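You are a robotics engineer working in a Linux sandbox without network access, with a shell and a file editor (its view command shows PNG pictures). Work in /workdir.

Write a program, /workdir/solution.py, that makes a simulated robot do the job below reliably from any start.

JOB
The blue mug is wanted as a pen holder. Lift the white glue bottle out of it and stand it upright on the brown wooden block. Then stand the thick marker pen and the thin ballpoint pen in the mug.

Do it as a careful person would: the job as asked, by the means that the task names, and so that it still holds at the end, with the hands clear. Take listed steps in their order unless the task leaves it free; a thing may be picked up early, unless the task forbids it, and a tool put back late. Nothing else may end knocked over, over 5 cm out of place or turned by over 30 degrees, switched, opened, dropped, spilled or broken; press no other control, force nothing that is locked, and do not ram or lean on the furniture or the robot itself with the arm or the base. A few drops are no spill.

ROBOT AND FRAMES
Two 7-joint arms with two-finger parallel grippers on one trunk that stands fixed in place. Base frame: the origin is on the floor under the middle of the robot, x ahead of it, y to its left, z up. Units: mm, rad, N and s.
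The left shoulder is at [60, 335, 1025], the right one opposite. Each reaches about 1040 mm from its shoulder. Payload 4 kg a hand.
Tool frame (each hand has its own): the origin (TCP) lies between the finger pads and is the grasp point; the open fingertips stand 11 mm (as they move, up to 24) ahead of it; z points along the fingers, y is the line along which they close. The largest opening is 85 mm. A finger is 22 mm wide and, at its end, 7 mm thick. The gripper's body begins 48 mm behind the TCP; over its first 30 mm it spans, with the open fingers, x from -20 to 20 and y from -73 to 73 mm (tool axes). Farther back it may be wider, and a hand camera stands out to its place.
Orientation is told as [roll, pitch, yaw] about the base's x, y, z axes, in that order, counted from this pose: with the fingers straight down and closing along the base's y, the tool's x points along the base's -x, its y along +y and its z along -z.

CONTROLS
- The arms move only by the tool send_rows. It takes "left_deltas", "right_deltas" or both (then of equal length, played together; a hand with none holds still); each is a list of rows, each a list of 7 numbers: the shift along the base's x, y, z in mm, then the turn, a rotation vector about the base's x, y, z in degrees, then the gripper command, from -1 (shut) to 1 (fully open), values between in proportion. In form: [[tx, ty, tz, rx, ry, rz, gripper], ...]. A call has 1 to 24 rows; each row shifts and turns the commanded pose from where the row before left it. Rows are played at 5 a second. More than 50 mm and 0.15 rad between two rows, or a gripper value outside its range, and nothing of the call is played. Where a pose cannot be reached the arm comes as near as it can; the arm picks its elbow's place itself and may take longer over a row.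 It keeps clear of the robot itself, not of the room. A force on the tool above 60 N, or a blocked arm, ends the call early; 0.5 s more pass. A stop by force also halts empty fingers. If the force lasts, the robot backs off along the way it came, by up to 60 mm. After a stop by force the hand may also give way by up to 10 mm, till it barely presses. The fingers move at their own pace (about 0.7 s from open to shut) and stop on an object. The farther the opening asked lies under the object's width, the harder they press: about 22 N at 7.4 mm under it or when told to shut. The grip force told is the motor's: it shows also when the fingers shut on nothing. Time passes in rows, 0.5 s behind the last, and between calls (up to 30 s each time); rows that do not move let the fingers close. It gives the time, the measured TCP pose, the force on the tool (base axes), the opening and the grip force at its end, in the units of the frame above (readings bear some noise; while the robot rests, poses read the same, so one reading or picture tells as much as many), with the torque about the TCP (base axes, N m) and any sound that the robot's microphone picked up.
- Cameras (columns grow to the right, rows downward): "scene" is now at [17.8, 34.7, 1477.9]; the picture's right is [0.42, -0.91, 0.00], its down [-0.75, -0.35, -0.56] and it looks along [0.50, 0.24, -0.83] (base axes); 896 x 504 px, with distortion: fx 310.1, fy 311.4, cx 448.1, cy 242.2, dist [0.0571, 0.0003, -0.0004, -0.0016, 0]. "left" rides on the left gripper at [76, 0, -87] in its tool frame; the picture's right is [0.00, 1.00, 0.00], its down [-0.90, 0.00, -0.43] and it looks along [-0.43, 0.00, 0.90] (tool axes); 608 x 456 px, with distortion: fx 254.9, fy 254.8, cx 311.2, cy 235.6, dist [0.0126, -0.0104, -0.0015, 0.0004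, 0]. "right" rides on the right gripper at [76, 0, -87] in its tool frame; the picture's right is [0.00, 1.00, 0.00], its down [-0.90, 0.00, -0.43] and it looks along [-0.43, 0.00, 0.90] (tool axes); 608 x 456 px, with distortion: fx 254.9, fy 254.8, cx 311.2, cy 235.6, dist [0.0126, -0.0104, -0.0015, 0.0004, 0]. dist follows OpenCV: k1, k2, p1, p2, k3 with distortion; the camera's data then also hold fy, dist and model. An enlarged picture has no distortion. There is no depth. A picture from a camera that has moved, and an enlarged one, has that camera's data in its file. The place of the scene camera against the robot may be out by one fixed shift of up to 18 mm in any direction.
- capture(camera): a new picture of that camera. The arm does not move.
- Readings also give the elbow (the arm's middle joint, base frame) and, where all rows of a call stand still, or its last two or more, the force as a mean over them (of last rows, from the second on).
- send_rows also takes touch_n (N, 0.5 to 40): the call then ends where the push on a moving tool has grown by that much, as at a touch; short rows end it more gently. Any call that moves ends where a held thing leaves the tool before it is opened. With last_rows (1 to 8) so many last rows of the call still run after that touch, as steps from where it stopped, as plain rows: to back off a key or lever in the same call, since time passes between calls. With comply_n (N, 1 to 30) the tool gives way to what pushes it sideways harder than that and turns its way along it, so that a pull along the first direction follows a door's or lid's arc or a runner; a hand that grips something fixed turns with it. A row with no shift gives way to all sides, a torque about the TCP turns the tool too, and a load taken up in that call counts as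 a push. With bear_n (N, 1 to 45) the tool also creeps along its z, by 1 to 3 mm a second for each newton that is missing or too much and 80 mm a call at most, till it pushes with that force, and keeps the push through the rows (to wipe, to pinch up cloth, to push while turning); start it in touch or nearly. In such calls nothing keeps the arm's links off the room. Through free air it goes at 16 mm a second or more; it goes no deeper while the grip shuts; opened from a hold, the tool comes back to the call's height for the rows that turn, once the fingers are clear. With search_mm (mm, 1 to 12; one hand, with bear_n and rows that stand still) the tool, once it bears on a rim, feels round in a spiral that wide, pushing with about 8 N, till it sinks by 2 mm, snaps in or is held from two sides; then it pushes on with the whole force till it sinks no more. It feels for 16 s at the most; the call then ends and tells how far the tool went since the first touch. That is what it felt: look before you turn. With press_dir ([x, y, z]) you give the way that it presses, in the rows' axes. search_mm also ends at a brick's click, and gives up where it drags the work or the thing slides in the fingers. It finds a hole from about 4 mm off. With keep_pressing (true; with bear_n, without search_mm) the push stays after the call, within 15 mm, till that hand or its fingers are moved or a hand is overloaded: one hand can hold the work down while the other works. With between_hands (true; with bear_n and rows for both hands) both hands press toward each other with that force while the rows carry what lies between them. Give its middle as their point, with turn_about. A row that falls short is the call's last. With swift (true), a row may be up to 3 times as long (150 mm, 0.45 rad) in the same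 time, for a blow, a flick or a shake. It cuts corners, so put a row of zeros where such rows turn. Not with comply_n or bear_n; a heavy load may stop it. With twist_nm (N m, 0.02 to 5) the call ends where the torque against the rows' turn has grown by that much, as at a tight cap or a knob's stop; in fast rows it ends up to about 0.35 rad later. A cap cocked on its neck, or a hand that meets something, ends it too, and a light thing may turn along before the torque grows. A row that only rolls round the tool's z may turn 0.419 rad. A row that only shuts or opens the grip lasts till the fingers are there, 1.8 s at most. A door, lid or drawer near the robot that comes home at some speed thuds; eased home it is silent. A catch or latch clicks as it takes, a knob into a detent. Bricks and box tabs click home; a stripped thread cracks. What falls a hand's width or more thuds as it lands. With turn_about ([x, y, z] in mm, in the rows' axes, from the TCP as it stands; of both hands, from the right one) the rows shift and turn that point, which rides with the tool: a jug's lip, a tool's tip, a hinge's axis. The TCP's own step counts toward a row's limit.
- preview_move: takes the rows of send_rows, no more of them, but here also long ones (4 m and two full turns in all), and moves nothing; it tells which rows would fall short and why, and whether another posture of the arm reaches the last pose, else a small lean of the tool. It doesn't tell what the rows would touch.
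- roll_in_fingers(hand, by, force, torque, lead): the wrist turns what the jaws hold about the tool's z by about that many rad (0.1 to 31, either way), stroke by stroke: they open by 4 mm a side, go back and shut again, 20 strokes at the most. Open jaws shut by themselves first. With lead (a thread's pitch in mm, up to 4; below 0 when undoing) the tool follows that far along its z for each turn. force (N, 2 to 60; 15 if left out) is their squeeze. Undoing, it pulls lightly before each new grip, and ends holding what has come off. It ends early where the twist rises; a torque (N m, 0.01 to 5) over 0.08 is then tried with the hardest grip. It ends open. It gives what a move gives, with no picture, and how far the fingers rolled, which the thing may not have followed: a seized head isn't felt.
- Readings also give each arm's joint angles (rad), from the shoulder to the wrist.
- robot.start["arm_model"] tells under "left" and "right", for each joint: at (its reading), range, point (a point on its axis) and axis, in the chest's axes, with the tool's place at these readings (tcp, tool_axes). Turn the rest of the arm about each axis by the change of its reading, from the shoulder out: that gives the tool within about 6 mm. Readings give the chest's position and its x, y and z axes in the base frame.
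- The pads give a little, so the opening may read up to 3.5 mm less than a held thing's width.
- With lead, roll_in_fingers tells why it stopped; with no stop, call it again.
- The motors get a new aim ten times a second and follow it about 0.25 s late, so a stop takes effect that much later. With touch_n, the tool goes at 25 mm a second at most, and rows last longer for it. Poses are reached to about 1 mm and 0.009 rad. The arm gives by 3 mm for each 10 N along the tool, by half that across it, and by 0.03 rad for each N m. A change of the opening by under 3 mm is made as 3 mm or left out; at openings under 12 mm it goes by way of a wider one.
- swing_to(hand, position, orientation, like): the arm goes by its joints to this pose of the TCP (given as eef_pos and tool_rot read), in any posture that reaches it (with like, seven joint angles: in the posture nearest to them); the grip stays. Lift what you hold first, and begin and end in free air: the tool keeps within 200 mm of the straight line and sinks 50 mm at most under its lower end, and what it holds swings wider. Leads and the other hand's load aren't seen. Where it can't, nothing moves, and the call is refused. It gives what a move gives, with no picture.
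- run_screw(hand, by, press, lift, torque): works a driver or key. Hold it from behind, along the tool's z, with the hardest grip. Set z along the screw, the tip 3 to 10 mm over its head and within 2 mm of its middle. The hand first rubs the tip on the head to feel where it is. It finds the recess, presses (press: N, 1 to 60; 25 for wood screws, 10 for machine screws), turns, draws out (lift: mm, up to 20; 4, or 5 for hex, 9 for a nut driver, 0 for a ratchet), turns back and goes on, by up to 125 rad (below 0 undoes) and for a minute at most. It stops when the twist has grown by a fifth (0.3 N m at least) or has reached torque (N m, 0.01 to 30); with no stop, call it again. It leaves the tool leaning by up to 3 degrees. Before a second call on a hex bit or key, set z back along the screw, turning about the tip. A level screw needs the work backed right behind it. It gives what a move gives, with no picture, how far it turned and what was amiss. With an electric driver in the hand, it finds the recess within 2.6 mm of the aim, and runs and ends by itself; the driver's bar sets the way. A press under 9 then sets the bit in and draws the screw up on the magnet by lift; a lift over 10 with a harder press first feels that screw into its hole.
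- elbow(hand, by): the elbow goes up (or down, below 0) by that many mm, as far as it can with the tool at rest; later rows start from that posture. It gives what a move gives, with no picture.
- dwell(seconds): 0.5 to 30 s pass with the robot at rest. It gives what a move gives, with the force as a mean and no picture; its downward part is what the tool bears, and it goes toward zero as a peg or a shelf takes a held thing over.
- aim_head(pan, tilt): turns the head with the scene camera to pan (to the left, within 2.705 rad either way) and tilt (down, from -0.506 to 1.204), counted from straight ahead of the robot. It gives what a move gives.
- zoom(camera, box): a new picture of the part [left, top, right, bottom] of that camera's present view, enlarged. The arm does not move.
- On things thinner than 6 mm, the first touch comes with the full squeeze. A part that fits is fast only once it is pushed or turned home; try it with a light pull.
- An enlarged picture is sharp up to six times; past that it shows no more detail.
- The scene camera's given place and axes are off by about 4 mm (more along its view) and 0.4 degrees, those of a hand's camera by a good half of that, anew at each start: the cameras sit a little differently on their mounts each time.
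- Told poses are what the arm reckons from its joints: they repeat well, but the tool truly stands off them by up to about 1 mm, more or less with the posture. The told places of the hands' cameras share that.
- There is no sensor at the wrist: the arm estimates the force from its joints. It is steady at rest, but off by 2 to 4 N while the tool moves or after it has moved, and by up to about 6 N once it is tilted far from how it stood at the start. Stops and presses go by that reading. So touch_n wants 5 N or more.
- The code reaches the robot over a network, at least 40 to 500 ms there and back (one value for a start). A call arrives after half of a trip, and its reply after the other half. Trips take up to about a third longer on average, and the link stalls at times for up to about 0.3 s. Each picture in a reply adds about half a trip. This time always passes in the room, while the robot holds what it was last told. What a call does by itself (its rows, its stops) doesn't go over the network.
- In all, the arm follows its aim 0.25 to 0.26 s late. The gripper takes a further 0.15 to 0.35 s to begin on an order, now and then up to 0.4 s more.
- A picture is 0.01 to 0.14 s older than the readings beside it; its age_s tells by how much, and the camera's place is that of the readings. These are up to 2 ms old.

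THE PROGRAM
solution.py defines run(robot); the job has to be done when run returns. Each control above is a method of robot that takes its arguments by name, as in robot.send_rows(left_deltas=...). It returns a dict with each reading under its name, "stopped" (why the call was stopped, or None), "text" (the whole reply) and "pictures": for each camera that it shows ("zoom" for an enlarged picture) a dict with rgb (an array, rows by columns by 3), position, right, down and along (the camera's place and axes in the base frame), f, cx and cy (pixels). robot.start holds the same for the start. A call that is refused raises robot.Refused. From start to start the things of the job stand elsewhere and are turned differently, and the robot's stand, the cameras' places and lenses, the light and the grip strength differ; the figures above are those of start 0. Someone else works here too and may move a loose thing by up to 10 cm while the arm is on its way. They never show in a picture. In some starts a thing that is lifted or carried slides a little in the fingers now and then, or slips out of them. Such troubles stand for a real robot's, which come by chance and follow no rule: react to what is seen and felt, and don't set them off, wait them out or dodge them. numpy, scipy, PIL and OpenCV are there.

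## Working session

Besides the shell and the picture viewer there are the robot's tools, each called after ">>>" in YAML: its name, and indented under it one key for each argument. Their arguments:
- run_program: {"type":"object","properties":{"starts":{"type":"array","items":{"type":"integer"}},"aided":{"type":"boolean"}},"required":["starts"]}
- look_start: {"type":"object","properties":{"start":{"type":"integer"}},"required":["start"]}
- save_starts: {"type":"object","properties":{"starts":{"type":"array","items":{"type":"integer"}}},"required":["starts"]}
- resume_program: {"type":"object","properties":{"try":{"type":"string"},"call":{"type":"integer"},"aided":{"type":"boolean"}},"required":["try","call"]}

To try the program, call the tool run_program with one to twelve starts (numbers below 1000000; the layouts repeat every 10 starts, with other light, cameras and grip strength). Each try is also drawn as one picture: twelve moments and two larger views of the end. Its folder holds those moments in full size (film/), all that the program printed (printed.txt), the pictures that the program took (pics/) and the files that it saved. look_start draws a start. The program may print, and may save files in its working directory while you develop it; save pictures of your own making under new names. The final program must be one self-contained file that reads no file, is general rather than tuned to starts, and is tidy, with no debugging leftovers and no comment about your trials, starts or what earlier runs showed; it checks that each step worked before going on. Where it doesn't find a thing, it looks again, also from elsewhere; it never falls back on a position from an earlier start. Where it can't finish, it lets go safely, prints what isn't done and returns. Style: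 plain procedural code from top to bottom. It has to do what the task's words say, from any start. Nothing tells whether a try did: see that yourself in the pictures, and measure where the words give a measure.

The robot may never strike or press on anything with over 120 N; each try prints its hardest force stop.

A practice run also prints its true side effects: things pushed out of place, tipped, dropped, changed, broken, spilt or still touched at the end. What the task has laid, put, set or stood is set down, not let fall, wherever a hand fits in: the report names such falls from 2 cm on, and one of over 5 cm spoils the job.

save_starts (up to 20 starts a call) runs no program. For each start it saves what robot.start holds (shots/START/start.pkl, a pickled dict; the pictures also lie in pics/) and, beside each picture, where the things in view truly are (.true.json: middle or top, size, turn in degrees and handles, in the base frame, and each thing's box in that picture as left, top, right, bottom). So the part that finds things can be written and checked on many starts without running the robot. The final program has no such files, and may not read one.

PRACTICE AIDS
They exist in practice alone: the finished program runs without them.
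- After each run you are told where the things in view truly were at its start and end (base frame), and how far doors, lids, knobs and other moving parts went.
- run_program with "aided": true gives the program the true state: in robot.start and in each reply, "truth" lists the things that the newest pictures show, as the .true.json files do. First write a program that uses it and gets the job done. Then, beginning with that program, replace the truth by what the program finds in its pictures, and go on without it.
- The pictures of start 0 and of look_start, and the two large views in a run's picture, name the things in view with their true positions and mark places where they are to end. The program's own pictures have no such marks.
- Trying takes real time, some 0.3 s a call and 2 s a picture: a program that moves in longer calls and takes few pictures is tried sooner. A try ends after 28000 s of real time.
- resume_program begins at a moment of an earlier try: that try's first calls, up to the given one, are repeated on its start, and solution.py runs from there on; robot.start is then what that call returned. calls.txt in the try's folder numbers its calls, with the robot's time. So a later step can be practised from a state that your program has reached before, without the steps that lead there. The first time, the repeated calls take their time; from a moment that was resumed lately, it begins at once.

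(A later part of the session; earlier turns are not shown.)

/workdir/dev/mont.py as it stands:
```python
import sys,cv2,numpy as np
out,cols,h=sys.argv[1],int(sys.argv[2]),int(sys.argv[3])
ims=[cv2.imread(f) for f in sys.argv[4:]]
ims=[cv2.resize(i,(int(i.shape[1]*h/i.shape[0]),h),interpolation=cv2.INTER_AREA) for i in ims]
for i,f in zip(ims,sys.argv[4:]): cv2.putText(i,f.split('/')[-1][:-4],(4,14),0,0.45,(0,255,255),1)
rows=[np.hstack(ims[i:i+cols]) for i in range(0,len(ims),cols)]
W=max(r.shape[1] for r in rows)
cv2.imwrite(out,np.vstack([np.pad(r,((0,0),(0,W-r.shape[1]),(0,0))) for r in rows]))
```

```bash
cd /workdir && grep -n "^LOOK\|^CLOSE\|left the\|NO PLAN" runs/012_start40/printed.txt | sed -e 's/, /,/g' -e 's/ cpu[0-9.]*//' | cut -c1-250 | head -42
```

```text
4:LOOK1 tb766.3  | mug m0.84 s2.4 d[-3,0,1] | bot m0.85 s2.0 @[767,121,861] y87 e90 d[-3,1,2] | blo m0.87 s1.9 @[831,-57,766] y95 e90 d[-3,2,1] | mar m0.77 s2.8 @[592,-38,775] y-115 e0 d[-2,0,1] | bal m0.71 s2.7 @[666,-38,771] y-89 e0 d[-4,2,2]
5:CLOSE_IN {'bottle'} None
8:LOOK2 tb765.2  | mug m0.82 s1.5 d[-2,-1,0] | bot m0.78 s1.6 d[-2,1,1] | blo m0.90 s0.8 d[-2,2,0] | mar m0.66 s1.7 d[-1,0,0] | bal m0.74 s1.8 d[-3,1,1]
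15:LOOK3 tb765.2  | mug m0.78 s1.6 d[-2,0,0] | bot m0.53 s1.1 @[767,124,972] y85 e90 d[-2,3,0] | blo m0.85 s0.6 d[-1,2,0] | mar m0.65 s1.8 d[0,0,0] | bal m0.67 s2.0 d[-2,1,1]
17:CLOSE_IN {'block'} bottle
20:LOOK4 tb765.1  | mug m0.73 s1.6 d[-2,-1,0] | bot m0.49 s1.8 @[842,-50,964] y85 e88 d[7,9,-8] | blo m0.84 s0.7 d[-2,1,0] | mar m0.69 s1.8 d[0,0,0] | bal m0.66 s2.0 d[-2,1,1]
24:LOOK5 tb765.0  | mug m0.73 s1.9 d[-2,0,0] | bot m0.49 s1.2 @[826,-62,907] y85 e83 d[1,5,-11] | blo m0.54 s0.9 d[-2,1,0] | mar m0.69 s1.8 d[0,0,0] | bal m0.62 s1.9 d[-2,0,1]
28:LOOK6 tb765.0  | mug m0.73 s1.6 d[-2,-1,0] | bot m0.54 s1.7 @[831,-60,971] y85 e86 d[2,3,-7] | blo m0.85 s0.8 d[-2,1,0] | mar m0.69 s1.8 d[0,0,0] | bal m0.67 s2.0 d[-2,0,0]
32:LOOK7 tb765.0  | mug m0.73 s1.8 d[-1,-1,0] | bot m0.50 s1.2 @[832,-56,904] y85 e86 d[3,5,-13] | blo m0.64 s0.8 d[-2,1,0] | mar m0.69 s1.8 d[0,0,0] | bal m0.65 s2.0 d[-2,1,0]
39:LOOK8 tb764.9  | mug m0.72 s1.7 d[-2,-1,0] | bot m0.51 s1.2 @[832,-58,909] y85 e89 d[4,4,-13] | blo m0.75 s0.8 d[-1,2,0] | mar m0.69 s1.8 d[0,0,0] | bal m0.65 s2.0 d[-2,1,0]
41:CLOSE_IN {'block'} bottle
47:LOOK9 tb764.9  | mug m0.72 s1.7 d[-2,-1,0] | bot m0.49 s1.2 d[4,5,-13] | blo m0.71 s0.8 d[-2,1,0] | mar m0.69 s1.8 d[-1,0,0] | bal m0.68 s2.0 d[-2,2,0]
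49:CLOSE_IN {'block'} bottle
55:LOOK10 tb764.9  | mug m0.72 s1.7 d[-2,0,0] | bot m0.50 s1.2 d[3,5,-14] | blo m0.75 s0.8 d[-2,1,0] | mar m0.69 s1.8 d[0,0,0] | bal m0.69 s2.0 d[-2,1,0]
57:CLOSE_IN {'block'} bottle
63:LOOK11 tb764.9  | mug m0.72 s1.7 d[-1,-1,0] | bot m0.50 s1.2 d[4,5,-13] | blo m0.75 s0.8 d[-2,1,0] | mar m0.70 s1.8 d[-1,0,0] | bal m0.68 s2.0 d[-2,1,0]
65:CLOSE_IN set() bottle
68:LOOK12 tb764.9  | mug m0.65 s0.6 d[-2,0,0] | bot m0.38 s1.2 @[673,248,974] y94 e90 d[3,5,-11] | blo UNSEEN m0.00 s0.0 d[-2,1,0] | mar m0.73 s1.8 d[0,0,0] | bal m0.63 s1.5 d[-3,2,0]
72:LOOK13 tb764.9  | mug UNSEEN m-0.14 s0.1 d[-2,0,0] | bot m0.40 s1.2 @[671,249,891] y95 e87 d[0,4,-7] | blo UNSEEN m0.87 s0.0 d[-2,1,0] | mar m0.43 s1.0 @[571,-244,774] y-149 e0 d[-23,-206,0] | bal UNSEEN m0.00 s0.0 d[-3,2,0]
79:LOOK14 tb764.9  | mug UNSEEN m-0.85 s0.1 d[-2,0,0] | bot m0.33 s1.1 d[-1,3,-4] | blo UNSEEN m1.00 s0.0 d[-2,1,0] | mar m0.50 s0.9 d[-23,-204,0] | bal UNSEEN m0.00 s0.0 d[-3,2,0]
81:CLOSE_IN set() bottle
90:LOOK15 tb765.1  | mug m0.76 s2.0 d[-2,-1,0] | bot m0.81 s2.3 d[-2,0,-2] | blo m0.84 s2.3 d[-1,1,0] | mar m0.70 s2.3 @[593,-38,774] y-115 e0 d[-1,0,0] | bal m0.62 s2.6 d[-2,0,1]
91:CLOSE_IN {'bottle'} None
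94:LOOK16 tb765.1  | mug UNSEEN m0.86 s0.2 d[-2,-1,0] | bot m0.58 s1.4 d[0,1,-2] | blo UNSEEN m0.00 s0.0 d[-1,1,0] | mar m0.74 s1.5 d[-1,0,0] | bal UNSEEN m0.00 s0.0 d[-2,0,1]
100:   t172 r n9 [658,248,965,44,0,70] w0.0 F[-1.2,0.7,-2.9] q[0.5,0.9,-0.4,1.5,-0.3,-0.5,0.6] STOP stopped in row 8 (right hand): the held thing left the tool; the commanded  
101:The bottle has left the fingers.
104:LOOK17 tb764.6  | mug m0.78 s2.3 d[-2,0,0] | bot m0.82 s2.1 @[662,254,852] y101 e90 d[-4,0,0] | blo m0.85 s2.6 d[-2,2,0] | mar m0.70 s2.7 d[-1,0,0] | bal m0.62 s2.9 d[-3,2,0]
105:CLOSE_IN {'bottle'} None
108:LOOK18 tb764.6  | mug UNSEEN m0.86 s0.2 d[-2,0,0] | bot m0.59 s1.3 d[-2,1,0] | blo UNSEEN m0.00 s0.0 d[-2,2,0] | mar m0.75 s1.7 d[-1,0,0] | bal UNSEEN m0.61 s0.0 d[-3,2,0]
115:LOOK19 tb764.6  | mug UNSEEN m-1.00 s0.0 d[-2,0,0] | bot m0.33 s1.1 @[665,258,916] y106 e87 d[0,3,-6] | blo UNSEEN m0.00 s0.0 d[-2,2,0] | mar m0.81 s1.6 d[0,0,0] | bal UNSEEN m0.70 s0.1 d[-3,2,0]
117:CLOSE_IN {'block'} bottle
120:LOOK20 tb764.6  | mug m0.75 s1.6 d[-2,0,0] | bot m0.55 s1.6 @[831,-57,971] y90 e90 d[1,4,-7] | blo m0.85 s0.7 d[-2,1,0] | mar m0.69 s1.8 d[-1,0,0] | bal m0.66 s2.0 d[-3,2,0]
124:LOOK21 tb764.6  | mug m0.72 s1.7 d[-2,-1,0] | bot m0.57 s1.1 @[831,-59,911] y90 e88 d[1,3,-4] | blo m0.76 s0.7 d[-2,1,0] | mar m0.68 s1.8 d[0,0,0] | bal m0.68 s2.0 d[-2,1,0]
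130:LOOK22 tb764.9  | mug m0.77 s2.1 d[-2,0,0] | bot m0.60 s1.1 @[832,-59,875] y90 e89 d[-1,3,0] | blo m0.43 s0.7 d[-2,2,0] | mar m0.68 s1.7 d[0,0,0] | bal m0.65 s1.9 d[-2,2,0]
136:LOOK23 tb764.8  | mug m0.79 s2.4 d[-2,0,0] | bot m0.80 s2.5 d[-1,3,0] | blo m0.72 s1.6 d[-1,1,0] | mar m0.70 s2.7 d[-1,0,0] | bal m0.64 s2.6 d[-3,0,0]
137:CLOSE_IN {'marker'} None
140:LOOK24 tb764.1  | mug m0.85 s1.3 d[1,1,-1] | bot m0.79 s1.5 d[-1,3,-1] | blo m0.76 s1.7 d[1,2,-1] | mar m0.73 s2.7 d[1,1,-1] | bal m0.61 s2.4 @[671,-39,765] y-91 e2 d[1,1,-4]
143:LOOK25 tb764.1  | mug m0.80 s0.7 d[-1,1,-1] | bot m0.80 s1.5 d[1,3,0] | blo m0.72 s1.0 d[2,4,-1] | mar m0.74 s2.4 d[2,1,-1] | bal m0.58 s2.4 d[1,3,-4]
151:LOOK26 tb764.2  | mug m0.87 s0.9 d[1,2,-1] | bot m0.81 s1.5 d[1,3,0] | blo m0.76 s1.1 d[2,4,-1] | mar m0.67 s2.0 @[594,-37,846] y-114 e0 d[0,1,1] | bal m0.63 s2.1 d[1,2,-4]
153:CLOSE_IN {'mug'} marker
157:LOOK27 tb764.1  | mug m0.78 s1.7 d[1,1,-1] | bot m0.79 s2.4 d[0,3,0] | blo m0.68 s1.0 d[1,3,-1] | mar m0.56 s1.5 @[799,114,952] y169 e-81 d[0,0,2] | bal m0.62 s1.6 d[2,4,-4]
163:LOOK28 tb764.2  | mug m0.84 s1.3 d[1,1,-1] | bot m0.81 s2.1 d[0,3,0] | blo m0.71 s1.6 d[1,2,-1] | mar m0.42 s0.7 @[778,116,836] y171 e-78 d[-1,-1,-4] | bal m0.64 s1.7 d[2,4,-4]
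```

```bash
cd /workdir && grep -n "^LOOK" runs/012_start40/printed.txt | sed -e 's/, /,/g' -e 's/ cpu[0-9.]*//' -e 's/| mug.*| mar/| mar/' | cut -c1-250 | sed -n 29,44p;  grep -n "^LOOK" runs/012_start41/printed.txt | sed -e 's/, /,/g' -e 's/ cpu[0-9.]*//' -e 's/| mug.*| mar/| mar/' | cut -c1-250 | tail -22; grep -c "left the fingers" runs/012*/printed.txt; python dev/mont.py my/a.png 1 380 runs/012_start43/look05.jpg runs/012_start40/look07.jpg runs/012_start40/look29.jpg runs/012_start40/look74.jpg
```

```text
169:LOOK29 tb764.2  | mar m0.76 s1.5 @[787,117,837] y171 e-68 d[-1,1,-1] | bal m0.62 s2.6 d[2,3,-4]
173:LOOK30 tb764.2  | mar UNSEEN m0.24 s0.9 d[-1,1,-1] | bal m0.69 s2.5 @[670,-39,769] y-90 e0 d[0,1,0]
176:LOOK31 tb764.4  | mar m0.34 s1.4 @[795,-254,773] y-42 e0 d[7,-370,-65] | bal m0.67 s1.9 @[636,-80,769] y-91 e0 d[0,1,0]
179:LOOK32 tb764.4  | mar m0.28 s2.0 @[710,-247,773] y-180 e0 d[-78,-363,-65] | bal m0.63 s2.4 d[0,2,0]
182:LOOK33 tb764.4  | mar m0.40 s1.8 d[-73,-367,-65] | bal m0.64 s2.9 d[0,1,0]
190:LOOK34 tb764.3  | mar m0.14 s1.7 @[731,-239,773] y179 e0 d[-57,-355,-65] | bal m0.52 s2.0 @[636,-83,841] y-92 e0 d[1,-2,1]
196:LOOK35 tb764.2  | mar m0.45 s2.1 @[797,-214,773] y163 e0 d[9,-330,-65] | bal m0.56 s1.2 @[775,119,943] y-132 e-86 d[-1,1,-1]
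202:LOOK36 tb764.2  | mar m0.46 s2.3 d[5,-337,-67] | bal m0.58 s1.2 d[-1,2,0]
207:LOOK37 tb764.4  | mar m0.44 s2.5 d[8,-337,-67] | bal m0.57 s1.2 d[-1,1,2]
213:LOOK38 tb764.4  | mar m0.45 s2.5 d[7,-341,-67] | bal m0.62 s1.2 d[0,2,1]
218:LOOK39 tb764.5  | mar m0.44 s1.4 @[799,-212,773] y169 e0 d[6,-338,-67] | bal m0.59 s1.1 @[778,125,943] y-114 e-86 d[0,1,0]
224:LOOK40 tb764.9  | mar m0.41 s1.5 @[698,-224,774] y179 e0 d[-95,-350,-66] | bal m0.67 s0.6 @[773,116,835] y-104 e-86 d[-1,-1,4]
230:LOOK41 tb764.9  | mar m0.41 s2.7 @[573,-238,774] y-143 e0 d[-220,-364,-66] | bal m0.31 s1.4 @[774,126,825] y-98 e-60 d[2,4,4]
235:LOOK42 tb765.1  | mar m0.47 s2.6 @[571,-231,774] y-144 e0 d[-222,-357,-66] | bal m0.37 s1.0 d[3,4,4]
238:LOOK43 tb765.0  | mar m0.41 s2.7 @[570,-212,774] y-149 e0 d[-223,-338,-66] | bal m0.29 s1.1 @[781,128,825] y-76 e-60 d[9,6,4]
241:LOOK44 tb764.5  | mar m0.45 s2.4 @[572,-220,773] y-153 e0 d[-221,-346,-67] | bal m0.34 s0.9 @[775,127,825] y-87 e-59 d[3,5,4]
136:LOOK28 tb762.9  | mar m0.66 s1.7 d[-1,-3,-2] | bal m0.63 s1.7 d[0,-1,-2]
143:LOOK29 tb763.0  | mar m0.66 s1.7 d[-1,-3,-2] | bal m0.63 s1.7 d[-1,-1,-2]
148:LOOK30 tb762.9  | mar m0.59 s1.7 d[-2,-3,-2] | bal m0.61 s1.7 d[0,-2,-2]
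152:LOOK31 tb763.0  | mar m0.55 s1.5 d[-1,-3,-2] | bal m0.58 s1.7 d[-1,-1,-2]
158:LOOK32 tb763.0  | mar m0.42 s1.0 @[887,-242,772] y-33 e0 d[210,-468,-2] | bal m0.68 s1.0 d[0,-1,-2]
164:LOOK33 tb762.9  | mar m0.39 s2.2 @[630,-185,772] y-161 e0 d[-47,-411,-2] | bal m0.64 s2.4 d[0,-1,-2]
171:LOOK34 tb764.4  | mar m0.35 s2.4 @[616,-180,773] y-169 e0 d[-61,-406,-1] | bal m0.60 s2.6 d[1,-1,0]
180:LOOK35 tb764.6  | mar m0.36 s2.4 @[623,-163,774] y-175 e0 d[-54,-389,0] | bal m0.55 s2.6 d[0,1,0]
183:LOOK36 tb764.6  | mar UNSEEN m0.09 s1.9 d[-54,-389,0] | bal m0.58 s2.2 d[-1,1,0]
184:LOOK37 tb764.6  | mar m0.69 s1.9 @[677,224,774] y-153 e0 d[0,-2,0] | bal m0.52 s1.9 d[-1,1,0]
187:LOOK38 tb764.6  | mar m0.69 s1.7 d[1,-2,0] | bal m0.73 s1.1 d[2,-4,0]
190:LOOK39 tb764.7  | mar m0.73 s1.5 d[-1,-2,0] | bal m0.70 s0.7 d[1,-2,0]
198:LOOK40 tb764.7  | mar m0.71 s1.3 @[682,209,843] y-168 e-0 d[0,-2,-1] | bal m0.80 s1.0 d[2,-1,0]
204:LOOK41 tb764.7  | mar m0.60 s1.3 @[834,138,949] y82 e82 d[3,0,-4] | bal m0.61 s1.9 d[0,-1,0]
210:LOOK42 tb764.7  | mar m0.59 s0.8 @[825,122,842] y89 e82 d[4,1,-4] | bal m0.59 s1.8 d[1,0,0]
217:LOOK43 tb764.7  | mar m0.66 s1.4 @[827,134,837] y68 e67 d[-2,0,-1] | bal m0.61 s2.4 d[0,0,0]
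222:LOOK44 tb765.0  | mar m0.62 s0.8 d[-3,0,-2] | bal m0.57 s2.4 d[2,-1,0]
225:LOOK45 tb765.0  | mar m0.39 s1.3 @[890,-252,774] y-50 e0 d[61,-386,-64] | bal m0.60 s2.2 d[1,-2,0]
233:LOOK46 tb765.0  | mar m0.37 s1.7 @[742,-225,774] y-170 e0 d[-87,-359,-64] | bal m0.54 s1.5 @[736,-40,840] y-75 e-1 d[1,-1,0]
239:LOOK47 tb765.1  | mar m0.40 s1.9 @[741,-242,774] y169 e0 d[-88,-376,-64] | bal m0.49 s1.5 @[832,121,945] y-114 e-86 d[-1,0,1]
245:LOOK48 tb765.1  | mar m0.37 s1.5 d[-87,-377,-65] | bal m0.43 s0.7 @[829,114,837] y-99 e-86 d[1,-1,3]
251:LOOK49 tb765.0  | mar m0.58 s1.0 @[821,136,838] y53 e68 d[-4,-1,-1] | bal m0.64 s0.4 @[840,137,831] y-99 e-79 d[4,7,3]
runs/012_start40/printed.txt:1
runs/012_start41/printed.txt:0
runs/012_start43/printed.txt:0
```

View /workdir/my/a.png

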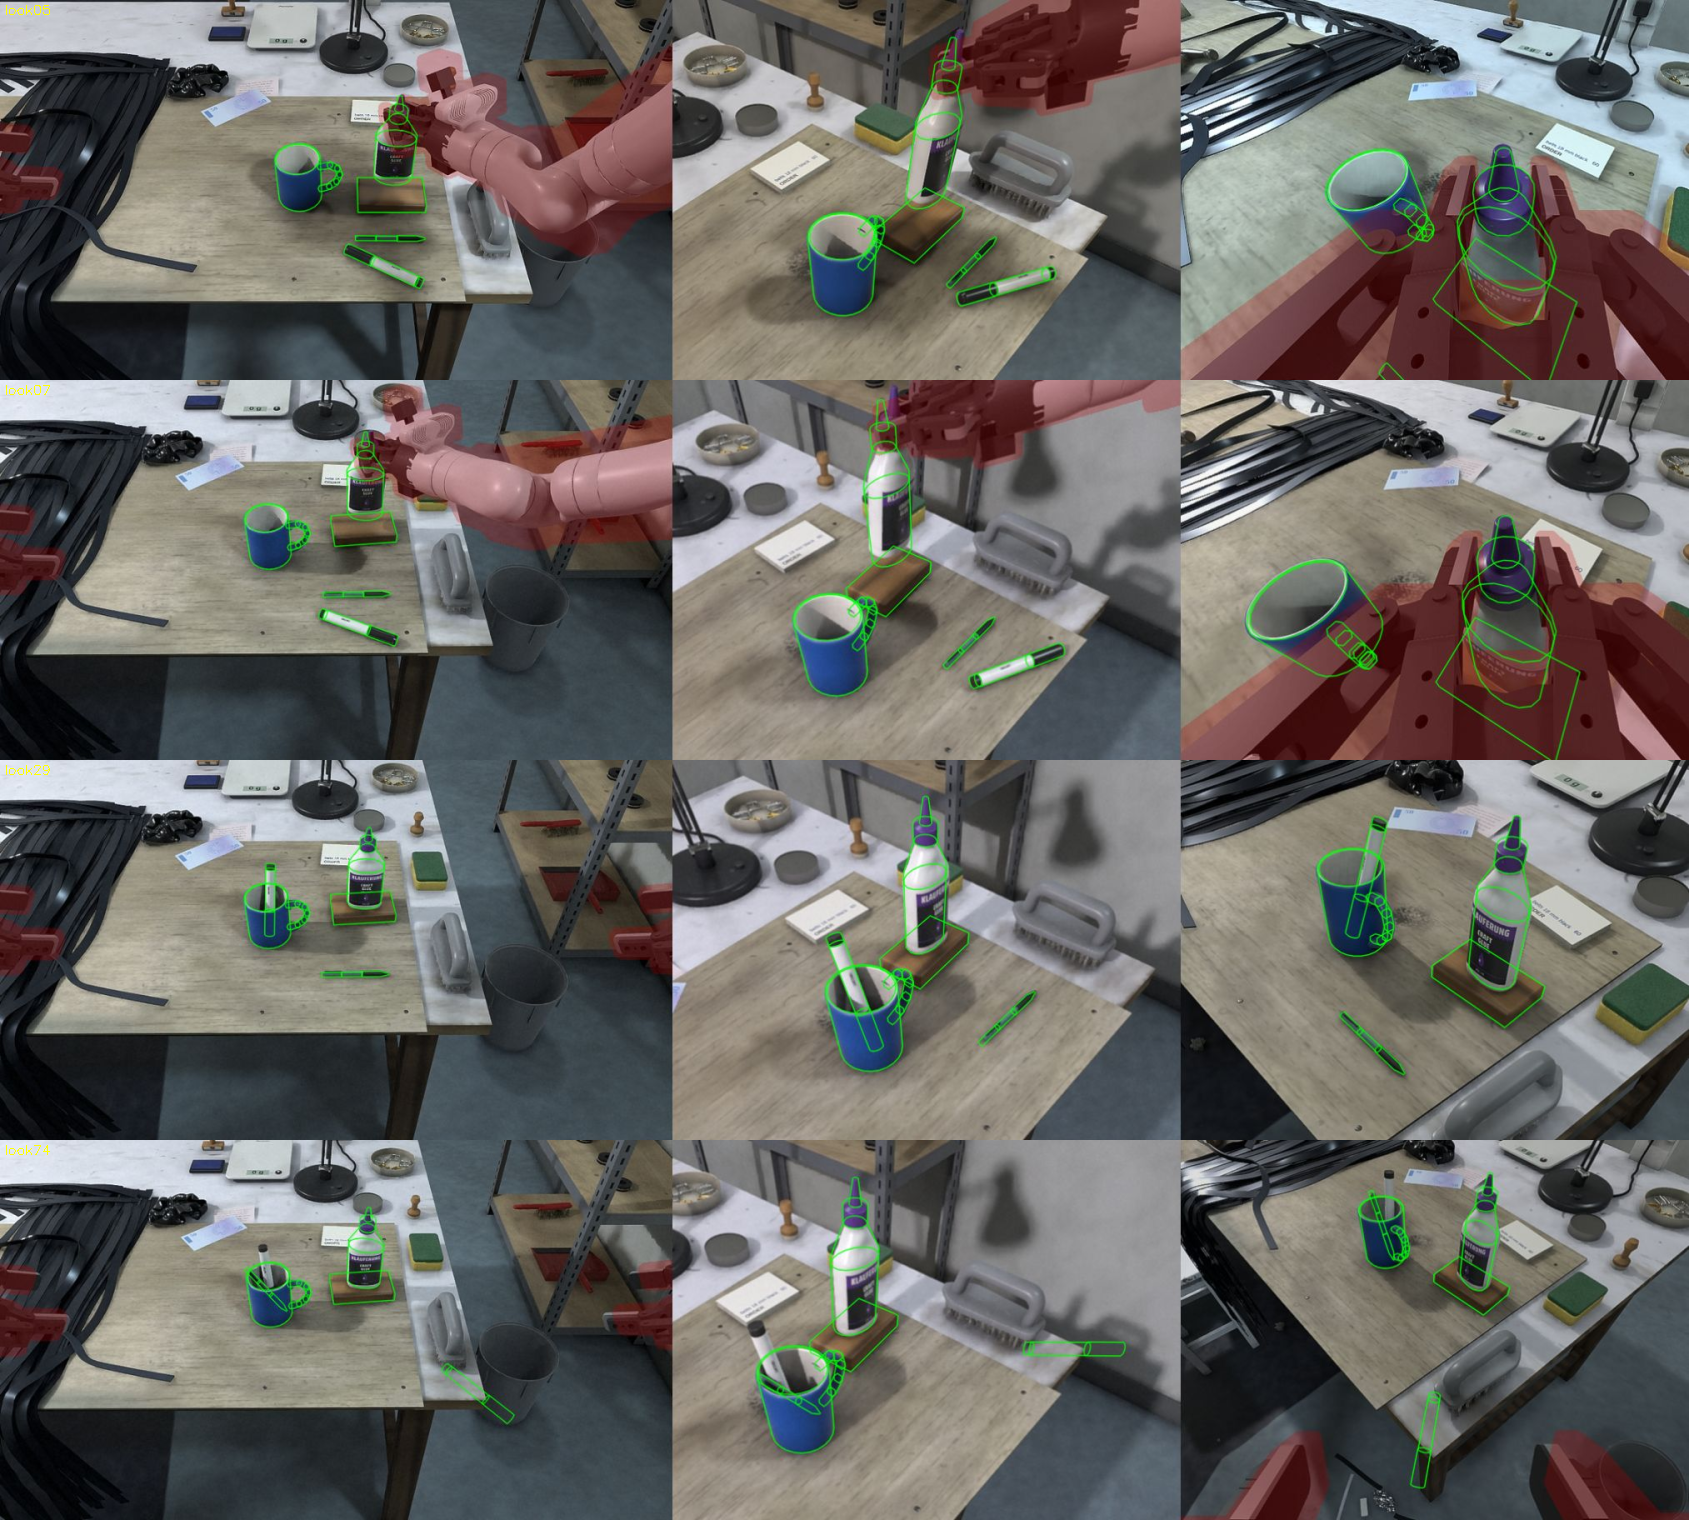

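```bash
cd /workdir && grep -v "^LOOK\|grip foot\|plan " runs/012_start41/printed.txt | grep -v " n1 \| n[2-6] " | sed -e 's/, /,/g' -e 's/ F\[[^]]*\]//' -e 's/STOP.*/STOP/' | cut -c1-130 | awk '/w85|CLOSE|PREV|NO PLAN|w3[0-9]/' | tail -42; echo; grep -h "\[4[78][0-9], -\?3[34][0-9], 10[78]" runs/012_start4[03]/printed.txt | grep -v " n1 " | sed -e 's/, /,/g' -e 's/.*q\[/[/' | tr '\n' ' '
```

```text
   t7 l n22 [480,341,1079,-50,0,55] w85.1 q[-0.9,0.2,-0.2,2.0,-1.0,1.2,2.1]  
   t12 r n22 [479,-341,1080,50,0,55] w85.1 q[-0.9,0.2,-0.3,2.0,-1.0,1.2,2.1]  
CLOSE_IN {'bottle'} None
   t24 l n16 [814,123,982,-16,0,70] w85.1 q[0.1,0.8,-0.3,1.7,-0.2,-0.5,0.3]  
   t29 l n10 [813,121,933,-16,0,70] w85.1 q[0.1,0.9,-0.3,1.7,-0.1,-0.7,0.3]  
   t34 l n21 [813,121,912,-16,0,70] w85.1 q[0.1,0.9,-0.3,1.7,-0.1,-0.7,0.3]  
CLOSE_IN {'block'} bottle
  NO PLAN
CLOSE_IN set() bottle
CLOSE_IN set() bottle
CLOSE_IN set() bottle
CLOSE_IN set() bottle
CLOSE_IN {'bottle'} None
   t209 l n17 [851,254,970,-6,0,70] w85.1 q[-0.5,1.3,-1.4,1.6,-0.5,-0.9,1.6]  
   t215 l n10 [851,251,920,-6,0,70] w85.1 q[-0.5,1.4,-1.3,1.6,-0.4,-0.9,1.5]  
   t219 l n20 [851,251,900,-6,0,70] w85.1 q[-0.5,1.5,-1.3,1.6,-0.3,-0.9,1.5]  
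CLOSE_IN {'block'} bottle
CLOSE_IN {'marker'} None
   PREVIEW left hand would fall short: row 4,5,6,7,8,9,10,11,12,13,14,15,16,17,18,19,20,21,23,24 (row 4: joint 6,7 at its end (1 i
   PREVIEW right hand would fall short: row 11,12,13 (row 11: joint 6 at its end (1 is at the shoulder); short by 6.0 mm and 0.227
   PREVIEW right hand would fall short: row 11,12,13,14 (row 11: joint 6 at its end (1 is at the shoulder); short by 5.0 mm and 0.
CLOSE_IN {'mug'} marker
CLOSE_IN {'ballpoint'} None
   t379 l n24 [679,64,1011,84,0,-26] w32.5 q[-0.1,1.2,-1.5,0.6,-2.3,-1.6,1.0]  
   t392 l n7 [721,17,804,104,0,-40] w32.5 q[-0.2,1.5,-1.4,1.1,-2.1,-0.9,0.6]  
   t397 l n20 [721,17,790,105,0,-41] w32.5 q[-0.3,1.5,-1.4,1.1,-2.1,-0.8,0.6] STOP
CLOSE_IN {'mug'} ballpoint

[-0.8,0.2,-0.2,2.0,-1.0,1.2,2.1]   [-0.2,0.2,0.6,2.0,-1.1,1.3,2.1]   [-0.1,0.2,0.7,2.0,-1.1,1.3,2.2]   [-0.3,0.2,0.4,2.0,-1.1,1.3,2.1]   [-1.1,0.2,-0.5,2.0,-1.0,1.1,2.0]   [-1.7,0.6,-1.5,2.0,-0.4,0.7,1.5]   [-1.6,0.8,-1.7,2.0,0.0,0.7,1.0]   [-0.9,0.2,-0.3,2.0,-1.0,1.2,2.1]   [-0.9,0.2,-0.2,2.0,-1.0,1.2,2.1]   [-0.8,0.2,-0.2,2.0,-1.0,1.2,2.1]   [-0.7,0.2,-0.1,2.0,-1.1,1.2,2.1]   [-0.5,0.2,0.2,2.0,-1.1,1.2,2.1]   [-0.8,0.2,-0.1,2.0,-1.0,1.2,2.1]   [-1.1,0.2,-0.5,2.0,-1.0,1.1,2.0]   [-0.7,0.2,-0.1,2.0,-1.1,1.2,2.1]   [-0.5,0.2,0.2,2.0,-1.1,1.2,2.1]   [-0.5,0.2,0.2,2.0,-1.1,1.2,2.1]   [-0.5,0.2,0.2,2.0,-1.1,1.2,2.1]   [-0.5,0.2,0.2,2.0,-1.1,1.2,2.1]   [-0.5,0.2,0.2,2.0,-1.1,1.2,2.1]   
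```

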